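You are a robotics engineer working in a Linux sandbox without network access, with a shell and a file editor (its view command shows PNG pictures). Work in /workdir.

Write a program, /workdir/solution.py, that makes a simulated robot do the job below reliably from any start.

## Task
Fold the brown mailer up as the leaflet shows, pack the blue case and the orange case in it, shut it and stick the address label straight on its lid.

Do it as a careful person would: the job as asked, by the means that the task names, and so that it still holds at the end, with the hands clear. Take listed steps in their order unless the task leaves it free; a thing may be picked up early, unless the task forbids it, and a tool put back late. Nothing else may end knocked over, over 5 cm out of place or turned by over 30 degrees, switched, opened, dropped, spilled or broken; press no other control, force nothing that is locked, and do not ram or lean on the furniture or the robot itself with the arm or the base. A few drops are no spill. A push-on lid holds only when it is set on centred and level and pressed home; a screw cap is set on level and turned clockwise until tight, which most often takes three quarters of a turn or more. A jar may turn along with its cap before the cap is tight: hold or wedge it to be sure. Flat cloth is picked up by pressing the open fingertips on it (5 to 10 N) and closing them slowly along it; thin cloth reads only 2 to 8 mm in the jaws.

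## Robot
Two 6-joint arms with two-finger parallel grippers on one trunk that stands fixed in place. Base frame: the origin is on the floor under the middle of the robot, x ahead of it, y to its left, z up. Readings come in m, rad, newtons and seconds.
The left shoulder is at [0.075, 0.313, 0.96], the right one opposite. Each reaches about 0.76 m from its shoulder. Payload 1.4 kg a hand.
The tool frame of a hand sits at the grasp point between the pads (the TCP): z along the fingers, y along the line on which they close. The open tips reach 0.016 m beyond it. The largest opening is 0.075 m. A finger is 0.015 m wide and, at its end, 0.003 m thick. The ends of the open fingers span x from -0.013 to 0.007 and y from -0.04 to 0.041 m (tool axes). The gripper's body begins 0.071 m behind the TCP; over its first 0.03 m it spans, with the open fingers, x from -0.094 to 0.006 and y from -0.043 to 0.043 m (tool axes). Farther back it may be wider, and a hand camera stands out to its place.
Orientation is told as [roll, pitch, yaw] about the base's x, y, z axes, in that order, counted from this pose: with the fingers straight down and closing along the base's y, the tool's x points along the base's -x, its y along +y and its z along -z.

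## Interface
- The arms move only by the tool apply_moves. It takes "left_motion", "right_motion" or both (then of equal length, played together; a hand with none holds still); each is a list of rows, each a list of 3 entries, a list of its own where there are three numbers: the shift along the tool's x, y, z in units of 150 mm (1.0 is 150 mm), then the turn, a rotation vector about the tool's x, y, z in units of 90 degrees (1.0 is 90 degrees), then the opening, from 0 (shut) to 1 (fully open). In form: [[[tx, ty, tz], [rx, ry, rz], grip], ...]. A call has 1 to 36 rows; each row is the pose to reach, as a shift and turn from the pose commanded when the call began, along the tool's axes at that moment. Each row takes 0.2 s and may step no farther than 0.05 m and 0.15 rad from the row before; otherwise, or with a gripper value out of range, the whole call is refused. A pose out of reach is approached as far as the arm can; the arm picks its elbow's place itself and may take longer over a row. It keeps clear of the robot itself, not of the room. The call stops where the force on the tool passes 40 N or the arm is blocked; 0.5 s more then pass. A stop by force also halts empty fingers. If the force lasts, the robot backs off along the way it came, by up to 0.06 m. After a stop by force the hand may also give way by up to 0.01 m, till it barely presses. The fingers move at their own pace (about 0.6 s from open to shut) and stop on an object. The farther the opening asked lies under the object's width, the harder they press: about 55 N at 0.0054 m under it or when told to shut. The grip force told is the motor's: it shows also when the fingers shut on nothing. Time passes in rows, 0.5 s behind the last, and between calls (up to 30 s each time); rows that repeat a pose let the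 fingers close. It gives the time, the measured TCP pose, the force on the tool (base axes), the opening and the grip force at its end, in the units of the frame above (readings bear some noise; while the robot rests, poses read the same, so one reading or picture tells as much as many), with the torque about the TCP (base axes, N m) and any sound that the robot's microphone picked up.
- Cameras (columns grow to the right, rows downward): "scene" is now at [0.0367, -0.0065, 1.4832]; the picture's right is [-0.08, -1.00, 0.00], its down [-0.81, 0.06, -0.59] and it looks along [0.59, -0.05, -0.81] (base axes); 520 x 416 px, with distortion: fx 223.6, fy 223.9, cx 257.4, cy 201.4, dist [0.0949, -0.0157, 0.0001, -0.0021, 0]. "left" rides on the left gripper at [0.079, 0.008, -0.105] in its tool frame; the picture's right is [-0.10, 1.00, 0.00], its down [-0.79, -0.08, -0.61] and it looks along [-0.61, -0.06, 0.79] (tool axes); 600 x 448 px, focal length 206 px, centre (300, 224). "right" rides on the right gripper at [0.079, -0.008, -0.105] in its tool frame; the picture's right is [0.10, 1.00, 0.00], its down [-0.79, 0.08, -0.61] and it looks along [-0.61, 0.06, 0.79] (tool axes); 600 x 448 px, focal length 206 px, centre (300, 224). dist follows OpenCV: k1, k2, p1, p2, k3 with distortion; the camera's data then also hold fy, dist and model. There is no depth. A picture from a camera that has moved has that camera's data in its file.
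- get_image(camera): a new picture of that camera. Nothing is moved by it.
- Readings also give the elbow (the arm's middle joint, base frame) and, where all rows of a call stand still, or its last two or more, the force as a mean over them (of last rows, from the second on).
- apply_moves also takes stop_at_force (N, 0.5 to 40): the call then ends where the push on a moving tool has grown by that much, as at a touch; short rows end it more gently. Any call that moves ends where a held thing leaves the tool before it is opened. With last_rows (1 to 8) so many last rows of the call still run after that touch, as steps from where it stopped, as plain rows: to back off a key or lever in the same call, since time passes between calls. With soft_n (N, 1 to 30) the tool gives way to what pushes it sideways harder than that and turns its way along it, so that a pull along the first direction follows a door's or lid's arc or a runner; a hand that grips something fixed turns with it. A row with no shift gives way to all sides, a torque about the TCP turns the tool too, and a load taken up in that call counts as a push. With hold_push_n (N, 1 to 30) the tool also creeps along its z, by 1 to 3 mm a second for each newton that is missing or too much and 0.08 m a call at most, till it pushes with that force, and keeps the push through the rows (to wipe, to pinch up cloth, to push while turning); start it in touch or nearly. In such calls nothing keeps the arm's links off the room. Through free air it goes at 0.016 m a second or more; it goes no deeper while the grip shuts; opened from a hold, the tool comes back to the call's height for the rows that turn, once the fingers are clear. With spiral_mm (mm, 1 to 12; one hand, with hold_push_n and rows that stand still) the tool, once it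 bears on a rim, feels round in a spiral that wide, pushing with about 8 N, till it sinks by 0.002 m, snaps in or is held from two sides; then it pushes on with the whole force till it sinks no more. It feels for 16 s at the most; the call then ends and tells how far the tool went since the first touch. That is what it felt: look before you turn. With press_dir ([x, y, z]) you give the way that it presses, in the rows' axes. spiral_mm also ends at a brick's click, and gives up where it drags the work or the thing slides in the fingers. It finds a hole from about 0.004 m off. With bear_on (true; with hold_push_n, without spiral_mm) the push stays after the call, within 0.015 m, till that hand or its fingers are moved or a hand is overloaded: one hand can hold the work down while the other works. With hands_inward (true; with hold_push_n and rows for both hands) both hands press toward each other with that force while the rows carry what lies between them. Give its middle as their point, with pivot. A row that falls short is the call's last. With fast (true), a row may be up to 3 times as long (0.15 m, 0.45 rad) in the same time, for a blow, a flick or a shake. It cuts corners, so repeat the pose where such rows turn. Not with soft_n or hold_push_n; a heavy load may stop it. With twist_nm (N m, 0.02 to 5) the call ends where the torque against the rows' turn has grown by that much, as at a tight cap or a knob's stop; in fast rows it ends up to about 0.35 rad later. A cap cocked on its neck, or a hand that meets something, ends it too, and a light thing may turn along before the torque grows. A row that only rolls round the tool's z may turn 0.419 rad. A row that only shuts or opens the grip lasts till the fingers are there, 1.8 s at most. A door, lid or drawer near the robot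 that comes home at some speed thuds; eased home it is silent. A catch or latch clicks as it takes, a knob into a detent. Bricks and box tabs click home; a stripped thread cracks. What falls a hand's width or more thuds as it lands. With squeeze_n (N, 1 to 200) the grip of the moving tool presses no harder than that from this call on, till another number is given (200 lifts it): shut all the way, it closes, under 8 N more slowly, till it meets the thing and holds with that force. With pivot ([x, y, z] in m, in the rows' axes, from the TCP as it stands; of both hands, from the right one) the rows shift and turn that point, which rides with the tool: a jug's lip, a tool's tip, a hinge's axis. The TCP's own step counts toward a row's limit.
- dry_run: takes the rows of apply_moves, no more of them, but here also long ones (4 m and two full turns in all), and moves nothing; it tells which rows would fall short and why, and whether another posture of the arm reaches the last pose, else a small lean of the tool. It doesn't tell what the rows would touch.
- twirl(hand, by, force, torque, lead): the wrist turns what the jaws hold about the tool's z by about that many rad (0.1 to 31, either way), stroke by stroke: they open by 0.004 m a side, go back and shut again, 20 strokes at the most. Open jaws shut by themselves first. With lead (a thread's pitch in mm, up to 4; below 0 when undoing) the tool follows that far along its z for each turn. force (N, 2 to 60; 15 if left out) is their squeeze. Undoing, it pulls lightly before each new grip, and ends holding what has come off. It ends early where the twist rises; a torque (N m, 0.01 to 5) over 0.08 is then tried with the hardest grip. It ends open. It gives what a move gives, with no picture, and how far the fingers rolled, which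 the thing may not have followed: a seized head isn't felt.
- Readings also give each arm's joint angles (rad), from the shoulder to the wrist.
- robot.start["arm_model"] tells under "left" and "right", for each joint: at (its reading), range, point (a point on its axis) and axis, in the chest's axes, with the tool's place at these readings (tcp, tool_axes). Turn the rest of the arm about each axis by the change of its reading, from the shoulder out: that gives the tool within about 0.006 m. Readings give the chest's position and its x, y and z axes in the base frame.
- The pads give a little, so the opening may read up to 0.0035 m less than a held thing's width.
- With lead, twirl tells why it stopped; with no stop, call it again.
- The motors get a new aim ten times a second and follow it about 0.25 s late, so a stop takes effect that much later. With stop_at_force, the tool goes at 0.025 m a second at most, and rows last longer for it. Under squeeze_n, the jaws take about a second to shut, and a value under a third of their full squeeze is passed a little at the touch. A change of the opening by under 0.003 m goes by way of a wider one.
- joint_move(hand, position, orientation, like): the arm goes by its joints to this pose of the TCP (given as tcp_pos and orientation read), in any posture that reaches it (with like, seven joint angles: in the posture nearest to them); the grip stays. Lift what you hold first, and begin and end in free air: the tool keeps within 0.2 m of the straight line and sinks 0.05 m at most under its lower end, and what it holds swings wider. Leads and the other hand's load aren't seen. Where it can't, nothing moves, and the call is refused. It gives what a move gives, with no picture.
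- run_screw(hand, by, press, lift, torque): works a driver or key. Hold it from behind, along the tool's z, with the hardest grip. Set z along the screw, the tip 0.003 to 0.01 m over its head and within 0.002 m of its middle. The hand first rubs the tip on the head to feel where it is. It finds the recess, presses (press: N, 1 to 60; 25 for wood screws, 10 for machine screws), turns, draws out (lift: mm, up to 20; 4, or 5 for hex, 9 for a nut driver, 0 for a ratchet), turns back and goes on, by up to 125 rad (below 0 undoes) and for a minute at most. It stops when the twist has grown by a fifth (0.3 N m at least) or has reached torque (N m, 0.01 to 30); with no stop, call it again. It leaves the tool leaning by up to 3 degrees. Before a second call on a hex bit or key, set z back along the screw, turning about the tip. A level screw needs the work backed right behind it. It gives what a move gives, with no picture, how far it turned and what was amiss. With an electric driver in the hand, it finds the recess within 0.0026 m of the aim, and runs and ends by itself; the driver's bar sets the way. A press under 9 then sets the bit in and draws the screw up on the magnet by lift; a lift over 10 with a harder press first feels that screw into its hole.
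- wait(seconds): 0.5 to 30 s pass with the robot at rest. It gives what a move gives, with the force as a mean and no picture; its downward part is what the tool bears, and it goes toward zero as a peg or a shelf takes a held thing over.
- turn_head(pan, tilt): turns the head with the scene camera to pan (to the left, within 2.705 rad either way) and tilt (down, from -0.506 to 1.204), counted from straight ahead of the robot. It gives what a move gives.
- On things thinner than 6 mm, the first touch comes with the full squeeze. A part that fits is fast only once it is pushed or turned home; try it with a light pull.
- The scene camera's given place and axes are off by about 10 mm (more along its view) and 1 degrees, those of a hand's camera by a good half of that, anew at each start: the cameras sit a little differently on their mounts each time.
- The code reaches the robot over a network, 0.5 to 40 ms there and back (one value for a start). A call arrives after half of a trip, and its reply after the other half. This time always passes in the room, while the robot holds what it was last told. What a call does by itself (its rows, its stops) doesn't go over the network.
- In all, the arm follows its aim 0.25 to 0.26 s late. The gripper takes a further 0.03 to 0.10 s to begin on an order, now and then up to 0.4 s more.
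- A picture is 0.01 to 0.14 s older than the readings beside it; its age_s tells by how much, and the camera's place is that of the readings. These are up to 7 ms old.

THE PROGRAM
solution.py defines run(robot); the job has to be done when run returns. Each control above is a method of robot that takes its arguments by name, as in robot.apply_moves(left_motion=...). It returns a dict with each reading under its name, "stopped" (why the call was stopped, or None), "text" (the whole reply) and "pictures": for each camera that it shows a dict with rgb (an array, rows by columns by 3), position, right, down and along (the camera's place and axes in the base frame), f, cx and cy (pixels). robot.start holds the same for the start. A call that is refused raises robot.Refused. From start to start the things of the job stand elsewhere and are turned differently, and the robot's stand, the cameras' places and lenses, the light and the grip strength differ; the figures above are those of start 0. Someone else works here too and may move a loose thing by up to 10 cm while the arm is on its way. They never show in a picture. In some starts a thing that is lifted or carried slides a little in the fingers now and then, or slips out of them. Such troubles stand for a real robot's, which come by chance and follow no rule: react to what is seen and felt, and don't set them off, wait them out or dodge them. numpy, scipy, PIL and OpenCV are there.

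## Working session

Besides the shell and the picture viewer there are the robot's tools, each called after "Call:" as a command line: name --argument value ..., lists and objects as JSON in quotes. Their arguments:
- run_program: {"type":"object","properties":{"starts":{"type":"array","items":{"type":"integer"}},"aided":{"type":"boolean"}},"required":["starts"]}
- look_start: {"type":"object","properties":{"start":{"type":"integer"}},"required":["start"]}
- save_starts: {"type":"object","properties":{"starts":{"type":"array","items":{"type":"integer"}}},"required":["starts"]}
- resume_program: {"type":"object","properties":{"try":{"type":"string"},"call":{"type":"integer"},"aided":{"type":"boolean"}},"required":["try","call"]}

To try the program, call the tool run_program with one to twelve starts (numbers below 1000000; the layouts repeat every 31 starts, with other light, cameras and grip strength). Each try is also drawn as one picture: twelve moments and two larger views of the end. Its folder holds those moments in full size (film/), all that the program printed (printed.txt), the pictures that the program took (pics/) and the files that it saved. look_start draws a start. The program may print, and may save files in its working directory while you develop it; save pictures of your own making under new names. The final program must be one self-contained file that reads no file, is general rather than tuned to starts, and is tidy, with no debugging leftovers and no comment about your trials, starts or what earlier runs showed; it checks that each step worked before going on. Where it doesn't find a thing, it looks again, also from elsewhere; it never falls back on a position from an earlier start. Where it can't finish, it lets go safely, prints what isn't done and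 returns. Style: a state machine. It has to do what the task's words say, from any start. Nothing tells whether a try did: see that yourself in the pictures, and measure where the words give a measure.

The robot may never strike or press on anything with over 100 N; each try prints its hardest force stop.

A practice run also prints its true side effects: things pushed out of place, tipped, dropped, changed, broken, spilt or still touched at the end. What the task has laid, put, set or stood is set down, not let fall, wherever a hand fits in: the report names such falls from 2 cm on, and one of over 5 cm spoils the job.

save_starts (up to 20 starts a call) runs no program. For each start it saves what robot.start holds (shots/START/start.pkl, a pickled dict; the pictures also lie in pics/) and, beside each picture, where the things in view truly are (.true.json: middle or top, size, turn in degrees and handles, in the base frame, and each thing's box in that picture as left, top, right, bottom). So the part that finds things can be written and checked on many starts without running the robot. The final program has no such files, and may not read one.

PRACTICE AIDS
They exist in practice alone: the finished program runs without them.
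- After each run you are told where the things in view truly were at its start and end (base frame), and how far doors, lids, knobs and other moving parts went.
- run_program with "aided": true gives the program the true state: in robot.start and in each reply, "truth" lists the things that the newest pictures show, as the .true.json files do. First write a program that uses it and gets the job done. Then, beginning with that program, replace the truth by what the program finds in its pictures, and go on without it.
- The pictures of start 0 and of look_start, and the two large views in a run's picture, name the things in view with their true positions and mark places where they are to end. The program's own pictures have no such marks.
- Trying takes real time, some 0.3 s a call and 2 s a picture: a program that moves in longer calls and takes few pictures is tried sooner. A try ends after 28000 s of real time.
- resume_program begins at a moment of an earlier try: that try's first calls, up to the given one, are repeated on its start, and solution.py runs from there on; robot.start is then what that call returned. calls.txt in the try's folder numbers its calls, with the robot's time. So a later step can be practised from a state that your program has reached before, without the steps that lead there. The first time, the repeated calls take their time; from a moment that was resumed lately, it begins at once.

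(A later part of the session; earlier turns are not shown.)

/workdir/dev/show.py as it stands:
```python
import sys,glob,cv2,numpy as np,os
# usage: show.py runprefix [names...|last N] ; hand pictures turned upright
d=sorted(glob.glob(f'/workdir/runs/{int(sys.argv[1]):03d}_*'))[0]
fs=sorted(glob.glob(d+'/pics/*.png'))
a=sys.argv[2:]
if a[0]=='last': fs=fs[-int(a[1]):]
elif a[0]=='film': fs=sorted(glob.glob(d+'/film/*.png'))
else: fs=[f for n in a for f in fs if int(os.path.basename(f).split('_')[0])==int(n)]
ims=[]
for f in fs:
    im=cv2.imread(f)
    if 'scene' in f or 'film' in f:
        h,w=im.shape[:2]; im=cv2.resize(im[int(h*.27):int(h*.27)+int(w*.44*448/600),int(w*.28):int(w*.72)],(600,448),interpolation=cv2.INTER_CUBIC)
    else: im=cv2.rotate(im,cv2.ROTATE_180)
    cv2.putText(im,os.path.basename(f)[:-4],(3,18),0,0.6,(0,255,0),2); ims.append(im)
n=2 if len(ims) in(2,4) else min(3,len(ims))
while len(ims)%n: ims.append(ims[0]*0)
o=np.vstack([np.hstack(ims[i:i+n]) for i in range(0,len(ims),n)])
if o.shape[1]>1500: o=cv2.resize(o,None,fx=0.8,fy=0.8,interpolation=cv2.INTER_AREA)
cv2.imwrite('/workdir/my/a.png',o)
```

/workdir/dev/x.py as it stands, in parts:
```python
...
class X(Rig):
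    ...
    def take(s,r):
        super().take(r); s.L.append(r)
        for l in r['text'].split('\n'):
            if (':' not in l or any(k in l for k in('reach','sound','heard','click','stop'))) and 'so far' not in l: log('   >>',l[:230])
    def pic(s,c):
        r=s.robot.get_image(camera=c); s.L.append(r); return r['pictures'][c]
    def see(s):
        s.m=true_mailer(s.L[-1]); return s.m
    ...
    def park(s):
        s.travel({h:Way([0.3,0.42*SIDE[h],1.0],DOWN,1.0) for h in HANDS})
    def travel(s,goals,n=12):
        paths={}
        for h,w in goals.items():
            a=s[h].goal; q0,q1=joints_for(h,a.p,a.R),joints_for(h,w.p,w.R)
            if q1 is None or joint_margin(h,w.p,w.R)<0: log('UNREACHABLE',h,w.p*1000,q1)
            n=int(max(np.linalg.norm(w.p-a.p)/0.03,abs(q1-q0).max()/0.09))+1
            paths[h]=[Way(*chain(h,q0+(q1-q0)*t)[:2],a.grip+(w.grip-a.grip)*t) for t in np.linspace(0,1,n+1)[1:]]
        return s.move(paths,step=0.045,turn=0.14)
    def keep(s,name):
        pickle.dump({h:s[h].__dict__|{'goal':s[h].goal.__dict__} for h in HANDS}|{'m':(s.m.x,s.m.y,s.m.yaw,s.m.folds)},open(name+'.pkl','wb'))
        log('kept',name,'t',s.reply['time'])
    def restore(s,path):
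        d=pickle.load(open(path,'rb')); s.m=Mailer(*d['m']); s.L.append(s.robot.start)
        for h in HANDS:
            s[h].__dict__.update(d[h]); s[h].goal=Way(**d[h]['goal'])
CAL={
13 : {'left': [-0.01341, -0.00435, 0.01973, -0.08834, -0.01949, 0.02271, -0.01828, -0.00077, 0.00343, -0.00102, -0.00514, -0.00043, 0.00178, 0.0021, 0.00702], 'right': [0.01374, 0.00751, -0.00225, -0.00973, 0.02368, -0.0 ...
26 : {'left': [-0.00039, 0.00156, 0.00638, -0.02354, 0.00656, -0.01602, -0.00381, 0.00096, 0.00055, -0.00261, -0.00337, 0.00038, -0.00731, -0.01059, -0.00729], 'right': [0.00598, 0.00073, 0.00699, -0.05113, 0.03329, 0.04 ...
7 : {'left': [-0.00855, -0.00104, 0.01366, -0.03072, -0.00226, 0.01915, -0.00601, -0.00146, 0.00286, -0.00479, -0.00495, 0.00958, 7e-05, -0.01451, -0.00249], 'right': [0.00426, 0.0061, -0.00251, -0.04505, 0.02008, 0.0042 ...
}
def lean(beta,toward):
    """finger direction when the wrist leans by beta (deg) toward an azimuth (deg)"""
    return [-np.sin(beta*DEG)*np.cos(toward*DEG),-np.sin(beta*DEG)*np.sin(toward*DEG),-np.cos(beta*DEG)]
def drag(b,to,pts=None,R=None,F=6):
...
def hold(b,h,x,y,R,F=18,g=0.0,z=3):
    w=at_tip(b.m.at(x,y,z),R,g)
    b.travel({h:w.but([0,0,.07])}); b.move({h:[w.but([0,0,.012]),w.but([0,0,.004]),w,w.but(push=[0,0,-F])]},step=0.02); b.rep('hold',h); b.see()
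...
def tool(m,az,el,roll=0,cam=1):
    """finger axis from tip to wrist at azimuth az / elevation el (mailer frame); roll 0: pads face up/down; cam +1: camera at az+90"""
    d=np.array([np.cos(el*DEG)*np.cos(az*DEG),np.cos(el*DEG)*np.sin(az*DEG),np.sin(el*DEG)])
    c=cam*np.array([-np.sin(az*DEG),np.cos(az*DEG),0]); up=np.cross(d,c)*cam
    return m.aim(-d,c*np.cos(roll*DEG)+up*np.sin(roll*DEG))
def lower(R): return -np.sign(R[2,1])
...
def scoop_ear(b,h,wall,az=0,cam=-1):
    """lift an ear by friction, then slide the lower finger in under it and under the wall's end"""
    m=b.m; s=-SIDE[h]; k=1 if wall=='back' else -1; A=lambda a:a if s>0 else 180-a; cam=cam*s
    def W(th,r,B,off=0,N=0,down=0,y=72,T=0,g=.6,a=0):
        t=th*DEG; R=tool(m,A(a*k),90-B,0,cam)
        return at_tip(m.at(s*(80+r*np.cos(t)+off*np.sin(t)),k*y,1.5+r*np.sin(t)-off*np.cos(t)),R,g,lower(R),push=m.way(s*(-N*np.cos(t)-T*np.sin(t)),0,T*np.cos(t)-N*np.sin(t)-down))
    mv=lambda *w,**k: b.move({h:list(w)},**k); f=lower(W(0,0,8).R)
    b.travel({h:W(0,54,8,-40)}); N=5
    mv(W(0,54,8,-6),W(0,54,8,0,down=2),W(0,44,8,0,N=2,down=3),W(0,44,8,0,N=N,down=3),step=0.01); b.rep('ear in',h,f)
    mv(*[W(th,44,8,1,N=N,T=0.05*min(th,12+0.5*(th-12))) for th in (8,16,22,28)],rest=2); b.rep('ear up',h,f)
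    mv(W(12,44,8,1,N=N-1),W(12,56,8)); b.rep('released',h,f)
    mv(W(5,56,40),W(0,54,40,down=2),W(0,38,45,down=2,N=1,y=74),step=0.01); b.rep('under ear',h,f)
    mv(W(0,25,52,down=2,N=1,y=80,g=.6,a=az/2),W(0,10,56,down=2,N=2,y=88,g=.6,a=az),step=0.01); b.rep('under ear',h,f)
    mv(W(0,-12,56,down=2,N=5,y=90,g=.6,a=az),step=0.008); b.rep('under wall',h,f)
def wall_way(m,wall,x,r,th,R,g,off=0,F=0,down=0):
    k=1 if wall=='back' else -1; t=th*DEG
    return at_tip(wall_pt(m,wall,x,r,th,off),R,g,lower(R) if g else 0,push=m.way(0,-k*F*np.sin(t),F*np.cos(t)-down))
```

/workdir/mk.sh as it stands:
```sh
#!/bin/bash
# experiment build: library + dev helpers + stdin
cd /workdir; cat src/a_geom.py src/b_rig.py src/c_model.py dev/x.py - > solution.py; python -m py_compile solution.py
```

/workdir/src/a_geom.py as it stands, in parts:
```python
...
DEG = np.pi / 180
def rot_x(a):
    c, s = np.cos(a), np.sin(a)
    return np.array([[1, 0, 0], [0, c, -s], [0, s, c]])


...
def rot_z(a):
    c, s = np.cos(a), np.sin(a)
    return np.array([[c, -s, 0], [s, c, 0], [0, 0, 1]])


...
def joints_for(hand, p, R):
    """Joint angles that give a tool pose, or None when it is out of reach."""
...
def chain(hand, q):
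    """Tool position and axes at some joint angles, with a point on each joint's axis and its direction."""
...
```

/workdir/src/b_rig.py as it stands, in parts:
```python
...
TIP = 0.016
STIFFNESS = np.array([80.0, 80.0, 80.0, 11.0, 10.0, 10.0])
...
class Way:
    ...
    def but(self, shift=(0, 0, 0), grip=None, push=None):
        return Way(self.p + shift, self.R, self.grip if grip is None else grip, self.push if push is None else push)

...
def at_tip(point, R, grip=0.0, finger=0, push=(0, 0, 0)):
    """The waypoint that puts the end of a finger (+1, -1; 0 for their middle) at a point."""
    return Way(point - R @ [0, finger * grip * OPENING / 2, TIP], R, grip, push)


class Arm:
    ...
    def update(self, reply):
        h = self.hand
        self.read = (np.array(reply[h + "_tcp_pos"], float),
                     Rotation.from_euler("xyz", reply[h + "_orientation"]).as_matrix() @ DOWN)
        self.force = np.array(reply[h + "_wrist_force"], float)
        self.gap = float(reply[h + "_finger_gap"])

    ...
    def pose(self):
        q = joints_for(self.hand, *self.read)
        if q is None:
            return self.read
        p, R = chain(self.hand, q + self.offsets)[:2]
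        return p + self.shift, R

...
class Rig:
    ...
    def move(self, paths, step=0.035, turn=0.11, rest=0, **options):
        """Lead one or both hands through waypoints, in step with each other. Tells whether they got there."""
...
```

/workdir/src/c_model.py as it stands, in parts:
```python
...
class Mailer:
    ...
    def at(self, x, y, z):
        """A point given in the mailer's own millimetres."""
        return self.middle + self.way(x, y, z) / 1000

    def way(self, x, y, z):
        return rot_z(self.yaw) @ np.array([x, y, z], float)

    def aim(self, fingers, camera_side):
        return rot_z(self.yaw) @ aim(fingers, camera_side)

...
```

Call:
resume_program --try "runs/031_start13" --call 18 --aided true

```text
start 13: the program ran to its end; ended at 36 s after 12 calls; force stops 0; side effects: pin mailer is still touched; picture: runs/032_start13/film.png
truly, at the start (base frame, m): brown mailer middle [0.431, -0.007, 0.741], turned -88.0 degrees; blue case middle [0.578, 0.268, 0.748], turned 11.0 degrees; brown mailer inside top [0.435, -0.006, 0.743], turned -88.0 degrees; orange case middle [0.593, 0.175, 0.748], turned 90.0 degrees; address label middle [0.512, -0.339, 0.815], turned -79.0 degrees; brown mailer right front ear middle [0.359, -0.11, 0.741], turned to -0.0 degrees (shut 90.0, open 0.0); brown mailer right outer wall middle [0.434, -0.118, 0.741], turned to -0.0 degrees (shut 90.0, open 0.0); brown mailer front wall middle [0.354, -0.009, 0.741], turned to 0.0 degrees (shut 90.0, open 0.0); brown mailer right wall top middle [0.435, -0.148, 0.741], turned to -0.0 degrees (shut 90.0, open 0.0); brown mailer left front ear middle [0.352, 0.092, 0.741], turned to -0.0 degrees (shut 90.0, open 0.0); brown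 mailer right inner wall middle [0.436, -0.178, 0.741], turned to -0.0 degrees (shut 90.0, open 0.0); brown mailer left inner wall middle [0.426, 0.165, 0.741], turned to -0.0 degrees (shut 90.0, open 0.0); brown mailer left wall top middle [0.427, 0.135, 0.741], turned to -0.0 degrees (shut 90.0, open 0.0); brown mailer left outer wall middle [0.428, 0.104, 0.741], turned to -0.0 degrees (shut 90.0, open 0.0); brown mailer right back ear middle [0.51, -0.106, 0.741], turned to 0.0 degrees (shut 90.0, open 0.0); brown mailer back wall middle [0.508, -0.004, 0.741], turned to -0.0 degrees (shut 90.0, open 0.0)
truly, at the end (base frame, m): brown mailer middle [0.433, -0.021, 0.741], turned -102.0 degrees; blue case middle [0.578, 0.268, 0.748], turned 11.0 degrees; brown mailer inside top [0.437, -0.022, 0.743], turned -102.0 degrees; orange case middle [0.597, 0.166, 0.748], turned 91.0 degrees; address label middle [0.512, -0.339, 0.815], turned -79.0 degrees; brown mailer front wall middle [0.358, -0.005, 0.742], turned to 1.2 degrees (shut 90.0, open 0.0); brown mailer left inner wall middle [0.469, 0.147, 0.742], turned to -0.0 degrees (shut 90.0, open 0.0); brown mailer left wall top middle [0.463, 0.118, 0.742], turned to 0.0 degrees (shut 90.0, open 0.0); brown mailer left back ear middle [0.528, 0.06, 0.752], turned to 30.2 degrees (shut 90.0, open 0.0); brown mailer left outer wall middle [0.456, 0.088, 0.742], turned to 0.1 degrees (shut 90.0, open 0.0); brown mailer right outer wall middle [0.41, -0.13, 0.742], turned to 0.1 degrees (shut 90.0, open 0.0); brown mailer right front ear middle [0.339, -0.105, 0.742], turned to 0.1 degrees (shut 90.0, open 0.0); brown mailer back wall middle [0.509, -0.037, 0.742], turned to 0.1 degrees (shut 90.0, open 0.0);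 brown mailer right wall top middle [0.404, -0.16, 0.742], turned to -0.0 degrees (shut 90.0, open 0.0); brown mailer right back ear middle [0.486, -0.136, 0.742], turned to 0.0 degrees (shut 90.0, open 0.0); brown mailer left front ear middle [0.38, 0.094, 0.742], turned to 0.1 degrees (shut 90.0, open 0.0)
truly, parts that move: brown mailer right front ear turns from 90 (shut) to 0 (open) degrees: -0 at the start, -0 to 0.1 on the way, 0.1 at the end; brown mailer right outer wall turns from 90 (shut) to 0 (open) degrees: -0 at the start, -0 to 0.5 on the way, 0.1 at the end; brown mailer front wall turns from 90 (shut) to 0 (open) degrees: 0 at the start, 0 to 1.3 on the way, 1.2 at the end; brown mailer right wall top turns from 90 (shut) to 0 (open) degrees: -0 at the start, -0 to -0 on the way, -0 at the end; brown mailer left front ear turns from 90 (shut) to 0 (open) degrees: -0 at the start, -0 to 0.1 on the way, 0.1 at the end; brown mailer right inner wall turns from 90 (shut) to 0 (open) degrees: -0 at the start, -0 to -0 on the way, -0 at the end; brown mailer left inner wall turns from 90 (shut) to 0 (open) degrees: -0 at the start, -0 to -0 on the way, -0 at the end; brown mailer left wall top turns from 90 (shut) to 0 (open) degrees: -0 at the start, -0 to -0 on the way, 0 at the end
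```

```bash
cd /workdir; ./l; tail -3 runs/031_start13/calls.txt; python dev/show.py 32 last 4
```

```text
start l tip [-468.5 -115.3  242.5] lag [0. 0. 0.] F [ 1.  1. -1.] g75 back 1.7 lbe 34 lid -0.1 | m 1 -0 -1 
   >> left hand out of reach, approached as far as the arm can: row 16 (row 16: the arm is stretched; short by 0.006 m and 0.017 rad)
no down l tip [  3.3 129.9   7.2] lag [0. 0. 0.] F [-2.  1. -3.] g46 back 9 lbe 34 lid -1.0 | m 29 13 -25 
arc 8 l tip [-39.1 106.5  23.4] lag [20.3 11.7 21.2] F [ 1.  8. -3.] g45 back 0.8 lbe 30 | m 17 2 -15 
arc 15 l tip [-48.9  80.6   2.9] lag [ 10.5 -10.3  -3.2] F [-1. -4. -6.] g46 back 0.3 lbe 35 | m 16 1 -14 
arc 30 l tip [-51.7  79.2   5. ] lag [  7.9  -9.8 -10.6] F [ 1.  3. -5.] g46 back 0.3 lbe 39 | m 15 0 -14 
arc 45 l tip [-55.7  72.7  36.2] lag [  2.9 -11.   11.5] F [-1.  4. -2.] g45 back 0.1 lbe 76 | m 15 0 -14 
arc 60 l tip [-44.7  54.8  51.5] lag [ 12.9 -21.2  18.5] F [-0.  2. -1.] g45 back 0.1 lbe 39 | m 15 0 -14 
arc 72 l tip [-45.8  43.3  54.1] lag [ 11.8 -25.7  15.7] F [-0.  3. -0.] g45 back 0.1 lbe 39 | m 15 0 -14 
kept up t 33.6
out l tip [-123.4   83.2   20.2] lag [ 9.8 -5.2  5.6] F [ 1. -1.  1.] g45 back 0.1 lbe 30 | m 15 0 -14 
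kept A t 35.7
16 22.4 s get_image
17 23.5 s apply_moves
18 23.5 s get_image
```

View /workdir/my/a.png

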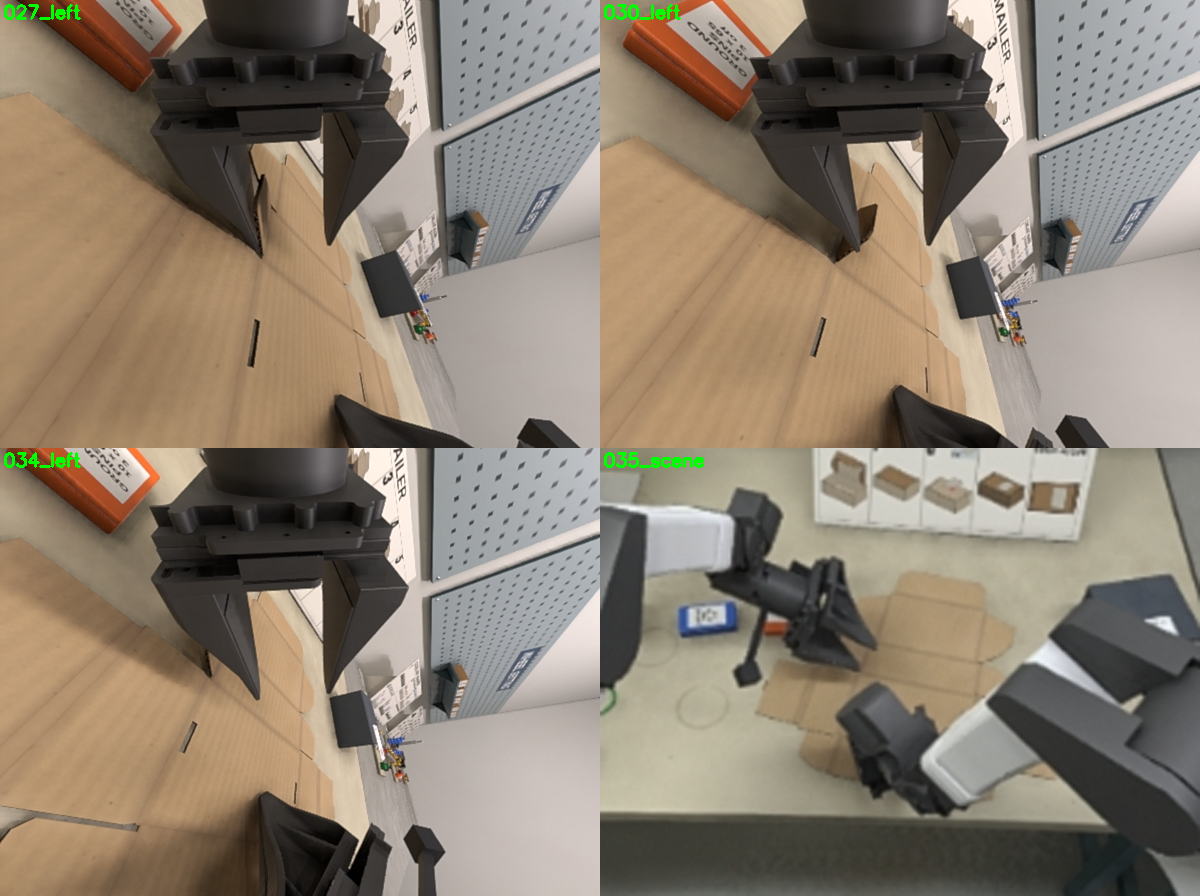

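```bash
cd /workdir; ./mk.sh <<'E'
def run(robot):
    b=X(robot); b.restore('/workdir/runs/030_start13/held.pkl'); b.watch=('lbe','back','lid'); h='left'; m=b.m
    rep=b.rep
    def rep2(*a): rep(*a); robot.wait(seconds=0.5)
    b.rep=rep2; scoop_ear(b,h,'back'); b.rep=rep; b.keep('under'); R=b[h].goal.R; f=lower(R)
    w=at_tip(m.at(-66,90,1.5),R,.6,f,push=m.way(6,0,0)); b.move({h:w},step=0.005); b.rep('no down',h,f)
    for th,x,N in ((8,-62,5),(15,-60,3),(30,-60,1),(45,-60,0),(60,-60,0),(72,-60,0)):
        w=wall_way(m,'back',x,42,th,R,.6,6.5*np.sin(th*DEG)+3,F=1+th*0.045); w.push=w.push+m.way(N,0,0)
        b.move({h:w},step=0.01); b.rep('arc %d'%th,h,f)
    b.pic('left'); b.keep('up')
    b.move({h:[wall_way(m,'back',-60,42,50,R,.6,8),wall_way(m,'back',-60,42,28,R,.6,6),wall_way(m,'back',-135,42,28,R,.6,6)]},step=0.015); b.rep('out',h,f); b.keep('A')
E
```

```text
(no output)
```

Call:
resume_program --try "runs/030_start13" --call 5 --aided true

```text
start 13: the program ran to its end; ended at 36 s after 22 calls; force stops 0; side effects: pin mailer is still touched; picture: runs/033_start13/film.png
truly, at the start (base frame, m): brown mailer middle [0.431, -0.007, 0.741], turned -88.0 degrees; blue case middle [0.578, 0.268, 0.748], turned 11.0 degrees; brown mailer inside top [0.435, -0.006, 0.743], turned -88.0 degrees; orange case middle [0.593, 0.175, 0.748], turned 90.0 degrees; address label middle [0.512, -0.339, 0.815], turned -79.0 degrees; brown mailer right front ear middle [0.359, -0.11, 0.741], turned to -0.0 degrees (shut 90.0, open 0.0); brown mailer right outer wall middle [0.434, -0.118, 0.741], turned to -0.0 degrees (shut 90.0, open 0.0); brown mailer front wall middle [0.354, -0.009, 0.741], turned to 0.0 degrees (shut 90.0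, open 0.0); brown mailer right wall top middle [0.435, -0.148, 0.741], turned to -0.0 degrees (shut 90.0, open 0.0); brown mailer left front ear middle [0.352, 0.092, 0.741], turned to -0.0 degrees (shut 90.0, open 0.0); brown mailer right inner wall middle [0.436, -0.178, 0.741], turned to -0.0 degrees (shut 90.0, open 0.0); brown mailer left inner wall middle [0.426, 0.165, 0.741], turned to -0.0 degrees (shut 90.0, open 0.0); brown mailer left wall top middle [0.427, 0.135, 0.741], turned to -0.0 degrees (shut 90.0, open 0.0); brown mailer left outer wall middle [0.428, 0.104, 0.741], turned to -0.0 degrees (shut 90.0, open 0.0); brown mailer right back ear middle [0.51, -0.106, 0.741], turned to 0.0 degrees (shut 90.0, open 0.0); brown mailer back wall middle [0.508, -0.004, 0.741], turned to -0.0 degrees (shut 90.0, open 0.0)
truly, at the end (base frame, m): brown mailer middle [0.438, -0.026, 0.741], turned -106.0 degrees; blue case middle [0.578, 0.268, 0.748], turned 11.0 degrees; brown mailer inside top [0.442, -0.027, 0.743], turned -106.0 degrees; orange case middle [0.603, 0.167, 0.748], turned 93.0 degrees; address label middle [0.512, -0.339, 0.815], turned -79.0 degrees; brown mailer left inner wall middle [0.484, 0.14, 0.742], turned to -0.0 degrees (shut 90.0, open 0.0); brown mailer front wall middle [0.364, -0.005, 0.742], turned to 0.3 degrees (shut 90.0, open 0.0); brown mailer left wall top middle [0.476, 0.111, 0.742], turned to 0.3 degrees (shut 90.0, open 0.0); brown mailer left outer wall middle [0.468, 0.081, 0.742], turned to 0.2 degrees (shut 90.0, open 0.0); brown mailer left back ear middle [0.538, 0.051, 0.743], turned to 5.1 degrees (shut 90.0, open 0.0); brown mailer right outer wall middle [0.408, -0.133, 0.742], turned to 0.9 degrees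 (shut 90.0, open 0.0); brown mailer right front ear middle [0.338, -0.103, 0.742], turned to 0.1 degrees (shut 90.0, open 0.0); brown mailer back wall middle [0.512, -0.047, 0.741], turned to -0.0 degrees (shut 90.0, open 0.0); brown mailer right wall top middle [0.4, -0.163, 0.742], turned to -0.0 degrees (shut 90.0, open 0.0); brown mailer right back ear middle [0.483, -0.144, 0.742], turned to 0.1 degrees (shut 90.0, open 0.0); brown mailer left front ear middle [0.392, 0.092, 0.742], turned to 0.1 degrees (shut 90.0, open 0.0)
truly, parts that move: brown mailer right front ear turns from 90 (shut) to 0 (open) degrees: -0 at the start, -0 to 0.1 on the way, 0.1 at the end; brown mailer right outer wall turns from 90 (shut) to 0 (open) degrees: -0 at the start, -0 to 0.9 on the way, 0.9 at the end; brown mailer front wall turns from 90 (shut) to 0 (open) degrees: 0 at the start, 0 to 0.3 on the way, 0.3 at the end; brown mailer right wall top turns from 90 (shut) to 0 (open) degrees: -0 at the start, -0 to -0 on the way, -0 at the end; brown mailer left front ear turns from 90 (shut) to 0 (open) degrees: -0 at the start, -0 to 0.1 on the way, 0.1 at the end; brown mailer right inner wall turns from 90 (shut) to 0 (open) degrees: -0 at the start, -0 to -0 on the way, -0 at the end; brown mailer left inner wall turns from 90 (shut) to 0 (open) degrees: -0 at the start, -0 to -0 on the way, -0 at the end; brown mailer left wall top turns from 90 (shut) to 0 (open) degrees: -0 at the start, -0 to 0.3 on the way, 0.3 at the end
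```

```bash
cd /workdir; ./l
```

```text
ear in l tip [-118.8   69.5   -2.5] lag [ 5.2 -2.3 -3.7] F [-4.  3.  3.] g46 back 0.0 lbe -0.0 | m 1 -0 0 
ear up l tip [-87.5  73.9  23.6] lag [30.4  1.   3.9] F [0. 0. 0.] g45 back 0.0 lbe 0.3 lid -0.0 | m 1 -0 0 
released l tip [-130.9   80.4   17.6] lag [3.8 7.7 4.8] F [ 1.  2. -1.] g45 back 0.0 lbe 0.3 | m 1 -0 0 
under ear l tip [-124.4   68.1    0.4] lag [-5.5 -5.3 -1.1] F [ 0.  2. -0.] g45 back 0.0 lbe 0.3 | m 1 -0 0 
under ear l tip [-107.3   86.3    0.6] lag [-16.   -0.9  -0.8] F [-7. -3.  3.] g45 back 0.0 lbe 0.8 | m 6 3 -6 
under wall l tip [-84.4 103.8   1.4] lag [-15.4  12.8   0.1] F [-8.  2.  2.] g46 back 0.1 lbe 0.6 | m 15 4 -14 
kept under t 28.1
no down l tip [-75.2 109.2   5.4] lag [-8.5 17.1  4.2] F [-6.  4.  0.] g46 back 0.1 lbe 4.7 | m 19 5 -17 
arc 8 l tip [-72.9 111.    8.2] lag [-10.4  17.3   6.4] F [-8.  2. -0.] g46 back -0.0 lbe 8 | m 20 5 -18 
arc 15 l tip [-73.2 110.8  11.3] lag [-12.7  17.5   5. ] F [-5.  3. -1.] g45 back -0.0 lbe 13 | m 20 5 -18 
arc 30 l tip [-55.8  93.1  26.4] lag [ 3.7  2.8 10.8] F [ 1.  1. -1.] g45 back -0.0 lbe 5.1 | m 20 5 -18 
arc 45 l tip [-56.   78.4  31.6] lag [ 3.3 -6.4  7. ] F [ 1.  2. -1.] g45 back -0.0 lbe 5.1 | m 20 5 -18 
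arc 60 l tip [-53.9  64.9  38.9] lag [  5.4 -12.6   6.2] F [0. 1. 0.] g45 back -0.0 lbe 5.1 | m 20 5 -18 
arc 72 l tip [-52.3  52.6  41.3] lag [  7.2 -17.8   3.2] F [ 0.  2. -1.] g45 back -0.0 lbe 5.1 | m 20 5 -18 
kept up t 34.3
out l tip [-136.8   90.9   13.4] lag [-1.7  0.7 -1. ] F [ 1. -4.  1.] g45 back -0.0 lbe 5.1 | m 20 5 -18 
kept A t 36.5
```

```bash
cd /workdir; python - <<'E'
s=open('dev/x.py').read()
a=s.index("    mv(W(0,54,8,-6)"); e=s.index("    mv(W(5,56,40)")
s=s[:a]+"""    for top in (18,24,36):
        mv(W(0,54,8,-6),W(0,54,8,0,down=2),W(0,44,8,0,N=2,down=3),W(0,44,8,0,N=N,down=3),step=0.01)
        mv(*[W(th,44,8,1,N=N,T=0.05*min(th,12+0.5*(th-12))) for th in (top/3,top*2/3,top)],rest=1); b.rep('ear up',h,f)
        mv(W(12,44,8,1,N=N-1),W(12,56,8),W(0,56,8,-12)); b.rep('  released',h,f)
"""+s[e:]
s=s.replace("s[h].__dict__.update(d[h]); s[h].goal","s[h].__dict__.update(d[h]); s[h].update(s.robot.start); s[h].goal")
open('dev/x.py','w').write(s)
E
./mk.sh <<'E'
def run(robot):
    b=X(robot,CAL[13]); b.park(); robot.turn_head(pan=0,tilt=1.0); b.pic('scene'); m=b.see()
    hold(b,'left',-25,36,tool(m,215,60,0,1),22); m=b.m; b.watch=('rbe','back','lid'); h='right'; b.keep('held')
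    scoop_ear(b,h,'back'); b.keep('under'); R=b[h].goal.R; f=lower(R)
    for th,x,N in ((4,66,6),(10,62,5),(18,62,3),(30,62,1),(45,62,0),(60,62,0),(72,62,0)):
        w=wall_way(m,'back',x,42,th,R,.6,6.5*np.sin(th*DEG)+1,F=1+th*0.045); w.push=w.push+m.way(-N,0,0)
        b.move({h:w},step=0.01); b.rep('arc %d'%th,h,f)
    b.pic('right'); b.keep('up')
    b.move({h:[wall_way(m,'back',62,42,50,R,.6,8),wall_way(m,'back',62,42,28,R,.6,6),wall_way(m,'back',135,42,28,R,.6,6)]},step=0.015); b.rep('out',h,f); b.keep('A')
E
```

```text
(no output)
```

Call:
run_program --starts '[13]' --aided true

```text
start 13: the program ran to its end; ended at 38 s after 27 calls; force stops 0; side effects: pin mailer is still touched; picture: runs/034_start13/film.png
truly, at the start (base frame, m): brown mailer middle [0.431, -0.007, 0.741], turned -88.0 degrees; blue case middle [0.578, 0.268, 0.748], turned 11.0 degrees; brown mailer inside top [0.435, -0.006, 0.743], turned -88.0 degrees; orange case middle [0.593, 0.175, 0.748], turned 90.0 degrees; address label middle [0.512, -0.339, 0.815], turned -79.0 degrees; brown mailer right front ear middle [0.359, -0.11, 0.741], turned to -0.0 degrees (shut 90.0, open 0.0); brown mailer right outer wall middle [0.434, -0.118, 0.741], turned to -0.0 degrees (shut 90.0, open 0.0); brown mailer front wall middle [0.354, -0.009, 0.741], turned to 0.0 degrees (shut 90.0, open 0.0); brown mailer right wall top middle [0.435, -0.148, 0.741], turned to -0.0 degrees (shut 90.0, open 0.0); brown mailer left front ear middle [0.352, 0.092, 0.741], turned to -0.0 degrees (shut 90.0, open 0.0); brown mailer right inner wall middle [0.436, -0.178, 0.741], turned to -0.0 degrees (shut 90.0, open 0.0); brown mailer left inner wall middle [0.426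, 0.165, 0.741], turned to -0.0 degrees (shut 90.0, open 0.0); brown mailer left wall top middle [0.427, 0.135, 0.741], turned to -0.0 degrees (shut 90.0, open 0.0); brown mailer left outer wall middle [0.428, 0.104, 0.741], turned to -0.0 degrees (shut 90.0, open 0.0); brown mailer right back ear middle [0.51, -0.106, 0.741], turned to 0.0 degrees (shut 90.0, open 0.0); brown mailer back wall middle [0.508, -0.004, 0.741], turned to -0.0 degrees (shut 90.0, open 0.0)
truly, at the end (base frame, m): brown mailer middle [0.428, -0.005, 0.741], turned -90.0 degrees; blue case middle [0.578, 0.268, 0.748], turned 11.0 degrees; brown mailer inside top [0.432, -0.005, 0.743], turned -90.0 degrees; orange case middle [0.593, 0.175, 0.748], turned 90.0 degrees; address label middle [0.512, -0.339, 0.815], turned -79.0 degrees; brown mailer right back ear middle [0.503, -0.105, 0.751], turned to 18.2 degrees (shut 90.0, open 0.0); brown mailer back wall middle [0.505, -0.005, 0.745], turned to 6.7 degrees (shut 90.0, open 0.0); brown mailer right lid wing middle [0.581, -0.097, 0.753], turned to -0.7 degrees (shut 90.0, open 0.0); brown mailer left back ear middle [0.504, 0.096, 0.745], turned to 0.1 degrees (shut 90.0, open 0.0); brown mailer left outer wall middle [0.429, 0.106, 0.742], turned to 0.1 degrees (shut 90.0, open 0.0); brown mailer right wall top middle [0.428, -0.147, 0.742], turned to -0.0 degrees (shut 90.0, open 0.0); brown mailer right outer wall middle [0.428, -0.116, 0.742], turned to 0.0 degrees (shut 90.0, open 0.0); brown mailer right inner wall middle [0.428, -0.177, 0.742], turned to -0.0 degrees (shut 90.0, open 0.0); brown mailer left wall top middle [0.429, 0.137, 0.742], turned to -0.0 degrees (shut 90.0, open 0.0); brown mailer front wall middle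 [0.352, -0.005, 0.742], turned to 0.0 degrees (shut 90.0, open 0.0); brown mailer lid middle [0.58, -0.005, 0.753], turned to -0.3 degrees (shut 90.0, open 0.0)
truly, parts that move: brown mailer right front ear turns from 90 (shut) to 0 (open) degrees: -0 at the start, -0 to -0 on the way, -0 at the end; brown mailer right outer wall turns from 90 (shut) to 0 (open) degrees: -0 at the start, -0 to -0 on the way, 0 at the end; brown mailer front wall turns from 90 (shut) to 0 (open) degrees: 0 at the start, 0 to 0 on the way, 0 at the end; brown mailer right wall top turns from 90 (shut) to 0 (open) degrees: -0 at the start, -0 to -0 on the way, -0 at the end; brown mailer left front ear turns from 90 (shut) to 0 (open) degrees: -0 at the start, -0 to -0 on the way, 0 at the end; brown mailer right inner wall turns from 90 (shut) to 0 (open) degrees: -0 at the start, -0 to -0 on the way, -0 at the end; brown mailer left inner wall turns from 90 (shut) to 0 (open) degrees: -0 at the start, -0 to -0 on the way, -0 at the end; brown mailer left wall top turns from 90 (shut) to 0 (open) degrees: -0 at the start, -0 to -0 on the way, -0 at the end
```

```bash
cd /workdir; ./l
```

```text
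hold l tip [-31.6  29.3  -3.2] lag [-6.1 -6.4 -5.9] F [-1. -3. 25.] g0  | m 0 0 0 
kept held t 10.6
ear up r tip [120.1  70.4  11.5] lag [-2.2 -1.3 -2.4] F [ 6.  1. -0.] g46 back 0.0 rbe 12 | m 0 0 0 
  released r tip [137.2  70.8  13.2] lag [ 1.1 -1.  -0.6] F [-0.  0.  0.] g45 back 0.0 rbe 0.3 | m 0 0 0 
ear up r tip [119.2  71.1  14.5] lag [-1.4 -0.8 -3.9] F [ 5. -2. -0.] g45 back 0.0 rbe 16 | m 0 0 0 
  released r tip [136.2  70.4  12.6] lag [ 0.  -1.5 -1.1] F [-0.  0.  0.] g45 back 0.0 rbe 2.1 | m 0 0 0 
ear up r tip [117.6  71.6  18. ] lag [ 0.9 -0.4 -8.8] F [ 4. -0.  0.] g46 back 0.1 rbe 23 | m 0 0 0 
  released r tip [137.5  70.1  14.5] lag [ 1.1 -1.9  0.7] F [-1.  3. -0.] g45 back 0.1 rbe 7.2 | m 0 0 0 
under ear r tip [125.1  74.    1.8] lag [6.2 0.2 0.2] F [ 4. -3.  5.] g45 back 0.0 rbe 7.2 | m 0 0 0 
under ear r tip [91.8 89.9  2.4] lag [1.3 1.5 0.9] F [ 3. -4.  4.] g45 back 0.1 lid -0.0 rbe 26 | m 0 0 0 
under wall r tip [77.2 90.8  2.9] lag [9.  1.2 1.5] F [ 7. -4.  4.] g45 back 2.0 lid -0.1 rbe 34 | m 0 0 0 
kept under t 30.7
arc 4 r tip [72.1 92.4  6.3] lag [5.8 0.9 5. ] F [ 7. -3. -2.] g46 back 7.5 lid -0.2 rbe 35 | m -1 1 0 
arc 10 r tip [71.6 93.4  4.6] lag [ 9.   2.2 -0.5] F [ 8.  2. -1.] g46 back 6.4 lid -0.2 rbe 35 | m -1 1 0 
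arc 18 r tip [72.5 93.2  4.9] lag [ 9.9  2.4 -5.1] F [ 4.  2. -3.] g45 back 6.5 lid -0.2 rbe 35 | m -1 1 0 
arc 30 r tip [73.1 92.5  7.9] lag [10.3  3.5 -9.5] F [ 1.  5. -5.] g45 back 11 lid -0.2 rbe 35 | m -1 1 0 
arc 45 r tip [73.8 89.7 11.8] lag [ 10.8   4.9 -14.2] F [ 1.  6. -5.] g45 back 16 lid -0.2 rbe 36 | m -1 1 0 
arc 60 r tip [74.9 85.4 14. ] lag [ 11.3   6.6 -19.5] F [ 2.  5. -6.] g46 back 20 lid -0.2 rbe 37 | m -1 0 0 
arc 72 r tip [76.6 78.8 16.8] lag [ 12.6   6.9 -21.7] F [ 4.  9. -5.] g46 back 24 lid -0.2 rbe 37 | m -2 -2 -2 
kept up t 36.0
out r tip [135.7  90.   15.8] lag [ 0.5 -0.   1.2] F [ 0. -2.  0.] g45 back 6.7 lid -0.3 rbe 18 | m -2 -3 -2 
kept A t 38.2
```

```bash
cd /workdir; cat >> dev/x.py <<'E'
def stiffness(h,w):
    p,R,points,axes=chain(h,joints_for(h,w.p,w.R)); J=np.cross(axes,p+R[:,2]*TIP-points)
    return np.linalg.inv(J.T@(J/STIFFNESS[:,None]))
def stroke(b,h,ways,frames,limit=8,gain=0.7,tag=None,every=1,extra=None,finger=0):
    extra=np.zeros(3) if extra is None else extra
    for i,(w,Q) in enumerate(zip(ways,frames)):
        b.move({h:w.but(push=w.push+Q@extra)},step=0.015)
        a=b[h]; err=w.p+w.R[:,2]*TIP-a.pose[0]-a.pose[1][:,2]*TIP
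        extra=extra+gain*Q.T@stiffness(h,w)@err; extra*=min(1,limit/np.linalg.norm(extra))
        if tag and (i%every==0 or i==len(ways)-1): b.rep('%s %s f%s'%(tag,i,Q.T@w.push+extra),h,finger)
    return extra
E
grep -n "" runs/034_start13/calls.txt | sed -n 17,20p; ./mk.sh <<'E'
def run(robot):
    b=X(robot); b.restore('/workdir/runs/034_start13/under.pkl'); b.watch=('lid',); h='right'; m=b.m; R=b[h].goal.R; f=lower(R)
    ths=[6,12,20,28,36,44,52,60,68,75,75]; ways=[]
    for th in ths:
        w=wall_way(m,'back',68,42,th,R,.6,6.5*np.sin(th*DEG),F=min(th*0.4,4.5)); w.push=w.push+m.way(-max(0,6-th*0.2),0,0); ways.append(w)
    Qs=[rot_z(m.yaw)@rot_x(th*DEG) for th in ths]
    stroke(b,h,ways,Qs,tag='A',finger=f); b.take(robot.wait(seconds=5)); b.rep('held',h,f); b.pic('right')
    b.move({h:[wall_way(m,'back',68,42,60,R,.6,7,F=2),wall_way(m,'back',68,42,42,R,.6,7),wall_way(m,'back',68,42,30,R,.6,6),wall_way(m,'back',135,42,30,R,.6,6)]},step=0.015); b.rep('out',h,f); b.keep('A')
E
```

```text
17:17 29.6 s apply_moves
18:18 30.7 s apply_moves
19:19 31.4 s apply_moves
20:20 32.2 s apply_moves
```

Call:
resume_program --try "runs/034_start13" --call 18 --aided true

```text
start 13: the program ran to its end; ended at 48 s after 14 calls; force stops 0; side effects: pin mailer is still touched; pin mailer right back ear is still touched; picture: runs/035_start13/film.png
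truly, at the start (base frame, m): brown mailer middle [0.431, -0.007, 0.741], turned -88.0 degrees; blue case middle [0.578, 0.268, 0.748], turned 11.0 degrees; brown mailer inside top [0.435, -0.006, 0.743], turned -88.0 degrees; orange case middle [0.593, 0.175, 0.748], turned 90.0 degrees; address label middle [0.512, -0.339, 0.815], turned -79.0 degrees; brown mailer right front ear middle [0.359, -0.11, 0.741], turned to -0.0 degrees (shut 90.0, open 0.0); brown mailer right outer wall middle [0.434, -0.118, 0.741], turned to -0.0 degrees (shut 90.0, open 0.0); brown mailer front wall middle [0.354, -0.009, 0.741], turned to 0.0 degrees (shut 90.0, open 0.0); brown mailer right wall top middle [0.435, -0.148, 0.741], turned to -0.0 degrees (shut 90.0, open 0.0); brown mailer left front ear middle [0.352, 0.092, 0.741], turned to -0.0 degrees (shut 90.0, open 0.0); brown mailer right inner wall middle [0.436, -0.178, 0.741], turned to -0.0 degrees (shut 90.0, open 0.0); brown mailer left inner wall middle [0.426, 0.165, 0.741], turned to -0.0 degrees (shut 90.0, open 0.0); brown mailer left wall top middle [0.427, 0.135, 0.741], turned to -0.0 degrees (shut 90.0, open 0.0); brown mailer left outer wall middle [0.428, 0.104, 0.741], turned to -0.0 degrees (shut 90.0, open 0.0); brown mailer right back ear middle [0.51, -0.106, 0.741], turned to 0.0 degrees (shut 90.0, open 0.0); brown mailer back wall middle [0.508, -0.004, 0.741], turned to -0.0 degrees (shut 90.0, open 0.0)
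truly, at the end (base frame, m): brown mailer middle [0.424, -0.002, 0.743], turned -93.0 degrees; blue case middle [0.578, 0.268, 0.748], turned 11.0 degrees; brown mailer inside top [0.428, -0.002, 0.744], turned -93.0 degrees; orange case middle [0.593, 0.175, 0.748], turned 90.0 degrees; address label middle [0.512, -0.339, 0.815], turned -79.0 degrees; brown mailer right back ear middle [0.487, -0.104, 0.765], turned to 24.6 degrees (shut 90.0, open 0.0); brown mailer back wall middle [0.497, -0.005, 0.757], turned to 30.3 degrees (shut 90.0, open 0.0); brown mailer right lid wing middle [0.559, -0.099, 0.795], turned to -1.5 degrees (shut 90.0, open 0.0); brown mailer left back ear middle [0.501, 0.096, 0.754], turned to 0.1 degrees (shut 90.0, open 0.0); brown mailer left outer wall middle [0.429, 0.109, 0.742], turned to 1.0 degrees (shut 90.0, open 0.0); brown mailer lid middle [0.563, -0.008, 0.794], turned to -1.7 degrees (shut 90.0, open 0.0); brown mailer right outer wall middle [0.419, -0.113, 0.744], turned to 0.0 degrees (shut 90.0, open 0.0); brown mailer front wall middle [0.348, 0.002, 0.743], turned to 0.1 degrees (shut 90.0, open 0.0); brown mailer left wall top middle [0.431, 0.14, 0.742], turned to 0.0 degrees (shut 90.0, open 0.0); brown mailer right wall top middle [0.418, -0.144, 0.745], turned to -0.0 degrees (shut 90.0, open 0.0); brown mailer left lid wing middle [0.568, 0.084, 0.792], turned to 0.0 degrees (shut 90.0, open 0.0)
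truly, parts that move: brown mailer right front ear turns from 90 (shut) to 0 (open) degrees: -0 at the start, -0 to -0 on the way, -0 at the end; brown mailer right outer wall turns from 90 (shut) to 0 (open) degrees: -0 at the start, -0 to -0 on the way, 0 at the end; brown mailer front wall turns from 90 (shut) to 0 (open) degrees: 0 at the start, 0 to 0.1 on the way, 0.1 at the end; brown mailer right wall top turns from 90 (shut) to 0 (open) degrees: -0 at the start, -0 to -0 on the way, -0 at the end; brown mailer left front ear turns from 90 (shut) to 0 (open) degrees: -0 at the start, -0 to -0 on the way, 0 at the end; brown mailer right inner wall turns from 90 (shut) to 0 (open) degrees: -0 at the start, -0 to -0 on the way, -0 at the end; brown mailer left inner wall turns from 90 (shut) to 0 (open) degrees: -0 at the start, -0 to -0 on the way, -0 at the end; brown mailer left wall top turns from 90 (shut) to 0 (open) degrees: -0 at the start, -0 to -0 on the way, 0 at the end
```

```bash
cd /workdir; ./l
```

```text
A 0 f[-6.7  0.5  1.4] r tip [74.9 91.2  6. ] lag [6.7 0.1 2.5] F [ 7. -0. -2.] g46 back 5.5 lid -0.1 rbe 35 | m 0 0 0 
A 1 f[-7.   0.8  3. ] r tip [74.4 91.1  6.8] lag [ 6.   0.2 -0.3] F [ 7. -3. -2.] g46 back 6.6 lid -0.1 rbe 36 | m -1 1 0 
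A 2 f[-6.4  0.9  3.2] r tip [74.4 91.2  7.5] lag [ 6.   1.1 -4.5] F [ 6.  2. -3.] g46 back 8.0 lid -0.1 rbe 36 | m -1 1 0 
A 3 f[-5.5  1.   3.9] r tip [74.6 90.8  9.9] lag [ 6.   1.9 -7. ] F [ 6.  3. -5.] g46 back 11 lid -0.1 rbe 36 | m -1 1 0 
A 4 f[-5.7  1.2  4.9] r tip [74.4 89.6 13.1] lag [ 5.8  2.5 -8.4] F [ 6.  4. -5.] g46 back 15 lid -0.1 rbe 36 | m -1 1 0 
A 5 f[-5.9  1.6  6.3] r tip [73.9 87.4 15.4] lag [  5.3   3.  -10.5] F [ 7.  4. -6.] g46 back 19 lid -0.1 rbe 36 | m -1 1 0 
A 6 f[-6.6  1.9  6.7] r tip [73.4 81.8 24.8] lag [ 4.9  0.8 -5.3] F [ 7.  1. -5.] g46 back 36 lid -0.1 rbe 33 | m -1 1 0 
A 7 f[-7.2  2.2  7.2] r tip [73.  79.1 28.7] lag [ 4.5  2.2 -5.2] F [ 8.  6. -5.] g46 back 43 lid -0.1 rbe 30 | m -1 1 0 
A 8 f[-7.1  2.5  7.3] r tip [72.6 73.7 32.3] lag [ 4.8  1.1 -6.3] F [ 7.  5. -6.] g43 back 52 lid -4.9 rbe 28 rw -3.4 | m -1 0 0 
A 9 f[-6.8  3.2  7.3] r tip [72.7 68.2 31.4] lag [ 4.2 -0.1 -8.7] F [ 9.  3. -4.] g45 back 53 lid -6.4 rbe 26 rw -3.9 | m -3 -2 -2 
A 10 f[-6.7  3.6  7.1] r tip [72.6 66.6 32.5] lag [ 3.9 -1.6 -7.2] F [ 7.  2. -0.] g46 back 54 lid -7.1 rbe 25 rw -4.2 | m -3 -3 -2 
held r tip [72.4 66.3 32.7] lag [ 3.7 -1.8 -7. ] F [ 8.  4. -0.] g46 back 54 lid -7.3 rbe 25 rw -4.2 | m -4 -3 -2 
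   >> stopped in row 5 (right hand): the held thing left the tool; the commanded pose is now the measured one
out r tip [76.9 76.3 20.6] lag [0. 0. 0.] F [-0.  1. -1.] g45 back 30 lid -1.7 rbe 25 | m -5 -7 -5 z2 t1
kept A t 47.9
```

```bash
cd /workdir; cat >> dev/x.py <<'E'
def edge_way(m,h,wall,th,r,B,x,g,off=0,N=0,T=0,down=0,cam=None):
    """lower pad's end r from a wall's crease, off outside its middle plane; the hand leans B away from the crease"""
    k=1 if wall=='back' else -1; t=th*DEG; R=m.aim(lean(B,90*k),[-1,0,0] if cam is None else cam); f=np.sign(R[:,1]@m.way(0,k,-0.001)) if g else 0
    w=at_tip(m.at(x,k*(49.4+r*np.cos(t)+off*np.sin(t)),1.5+r*np.sin(t)-off*np.cos(t)),R,g,f,push=m.way(0,-k*(N*np.cos(t)+T*np.sin(t)),T*np.cos(t)-N*np.sin(t)-down)); w.f=f; return w
E
./mk.sh <<'E'
def run(robot):
    b=X(robot); b.restore('/workdir/runs/025_start13/yaw0.pkl')
    for i in range(2): drag(b,(0.43,0.05,0))
    b.park(); b.pic('scene'); m=b.see(); b.keep('base')
    hold(b,'left',-28,32,tool(m,100,62,0,1),26); m=b.m; b.watch=('front',); h='right'; b.keep('held')
    W=lambda th,r,B,off=0,**k: edge_way(m,h,'front',th,r,B,-30,.6,off,**k); f=W(0,0,8).f
    mv=lambda *w,**k: b.move({h:list(w)},**k); b.travel({h:W(0,64,8,-30)})
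    for N,top in ((14,22),(10,35)):
        mv(W(0,64,8,-6),W(0,64,8,down=2),W(0,54.6,8,N=2,down=3),W(0,54.6,8,N=N,down=3),step=0.01); b.rep('in',h,f)
        for th in (top*.3,top*.6,top*.8,top):
            mv(W(th,54.6,8,1,N=N,T=min(0.42*th,5.5))); b.rep('up %d'%th,h,f)
        mv(W(top/2,54.6,8,1,N=N*.7,T=2),W(top/3,54.6,8,1,N=2),W(top/3,66,8),W(0,66,8,-12)); b.rep('released',h,f)
    b.keep('lifted'); b.pic('scene')
E
```

```text
(no output)
```

Call:
resume_program --try "runs/025_start13" --call 13 --aided true

```text
start 13: the program ran to its end; ended at 68 s after 26 calls; force stops 0; side effects: pin mailer is still touched; picture: runs/036_start13/film.png
truly, at the start (base frame, m): brown mailer middle [0.431, -0.007, 0.741], turned -88.0 degrees; blue case middle [0.578, 0.268, 0.748], turned 11.0 degrees; brown mailer inside top [0.435, -0.006, 0.743], turned -88.0 degrees; orange case middle [0.593, 0.175, 0.748], turned 90.0 degrees; address label middle [0.512, -0.339, 0.815], turned -79.0 degrees; brown mailer right front ear middle [0.359, -0.11, 0.741], turned to -0.0 degrees (shut 90.0, open 0.0); brown mailer right outer wall middle [0.434, -0.118, 0.741], turned to -0.0 degrees (shut 90.0, open 0.0); brown mailer front wall middle [0.354, -0.009, 0.741], turned to 0.0 degrees (shut 90.0, open 0.0); brown mailer right wall top middle [0.435, -0.148, 0.741], turned to -0.0 degrees (shut 90.0, open 0.0); brown mailer left front ear middle [0.352, 0.092, 0.741], turned to -0.0 degrees (shut 90.0, open 0.0); brown mailer right inner wall middle [0.436, -0.178, 0.741], turned to -0.0 degrees (shut 90.0, open 0.0); brown mailer left inner wall middle [0.426, 0.165, 0.741], turned to -0.0 degrees (shut 90.0, open 0.0); brown mailer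 left wall top middle [0.427, 0.135, 0.741], turned to -0.0 degrees (shut 90.0, open 0.0); brown mailer left outer wall middle [0.428, 0.104, 0.741], turned to -0.0 degrees (shut 90.0, open 0.0); brown mailer right back ear middle [0.51, -0.106, 0.741], turned to 0.0 degrees (shut 90.0, open 0.0); brown mailer back wall middle [0.508, -0.004, 0.741], turned to -0.0 degrees (shut 90.0, open 0.0)
truly, at the end (base frame, m): brown mailer middle [0.443, 0.054, 0.741], turned -8.0 degrees; blue case middle [0.581, 0.317, 0.748], turned -16.0 degrees; brown mailer inside top [0.443, 0.058, 0.743], turned -8.0 degrees; orange case middle [0.399, 0.339, 0.748], turned 39.0 degrees; brown mailer front wall middle [0.432, -0.022, 0.742], turned to -0.0 degrees (shut 90.0, open 0.0); brown mailer back wall middle [0.454, 0.13, 0.742], turned to 0.3 degrees (shut 90.0, open 0.0); brown mailer left front ear middle [0.332, -0.006, 0.742], turned to 0.8 degrees (shut 90.0, open 0.0); brown mailer left back ear middle [0.353, 0.143, 0.742], turned to 0.7 degrees (shut 90.0, open 0.0); brown mailer left outer wall middle [0.333, 0.07, 0.742], turned to 0.8 degrees (shut 90.0, open 0.0); brown mailer lid middle [0.464, 0.205, 0.742], turned to 0.0 degrees (shut 90.0, open 0.0); brown mailer left wall top middle [0.302, 0.074, 0.742], turned to 0.1 degrees (shut 90.0, open 0.0); brown mailer left lid wing middle [0.374, 0.218, 0.742], turned to 0.2 degrees (shut 90.0, open 0.0); brown mailer right front ear middle [0.532, -0.035, 0.742], turned to 0.8 degrees (shut 90.0, open 0.0); brown mailer right back ear middle [0.554, 0.114, 0.742], turned to 0.6 degrees (shut 90.0, open 0.0); brown mailer left inner wall middle [0.273, 0.079, 0.743], turned to 0.0 degrees (shut 90.0, open 0.0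); brown mailer right outer wall middle [0.553, 0.038, 0.742], turned to 0.2 degrees (shut 90.0, open 0.0)
truly, parts that move: brown mailer right front ear turns from 90 (shut) to 0 (open) degrees: -0 at the start, -0 to 0.8 on the way, 0.8 at the end; brown mailer right outer wall turns from 90 (shut) to 0 (open) degrees: -0 at the start, -0 to 0.2 on the way, 0.2 at the end; brown mailer front wall turns from 90 (shut) to 0 (open) degrees: 0 at the start, 0 to 4.8 on the way, -0 at the end; brown mailer right wall top turns from 90 (shut) to 0 (open) degrees: -0 at the start, -0 to -0 on the way, -0 at the end; brown mailer left front ear turns from 90 (shut) to 0 (open) degrees: -0 at the start, -0 to 0.9 on the way, 0.8 at the end; brown mailer right inner wall turns from 90 (shut) to 0 (open) degrees: -0 at the start, -0 to -0 on the way, -0 at the end; brown mailer left inner wall turns from 90 (shut) to 0 (open) degrees: -0 at the start, -0 to -0 on the way, 0 at the end; brown mailer left wall top turns from 90 (shut) to 0 (open) degrees: -0 at the start, -0 to 0.1 on the way, 0.1 at the end
```

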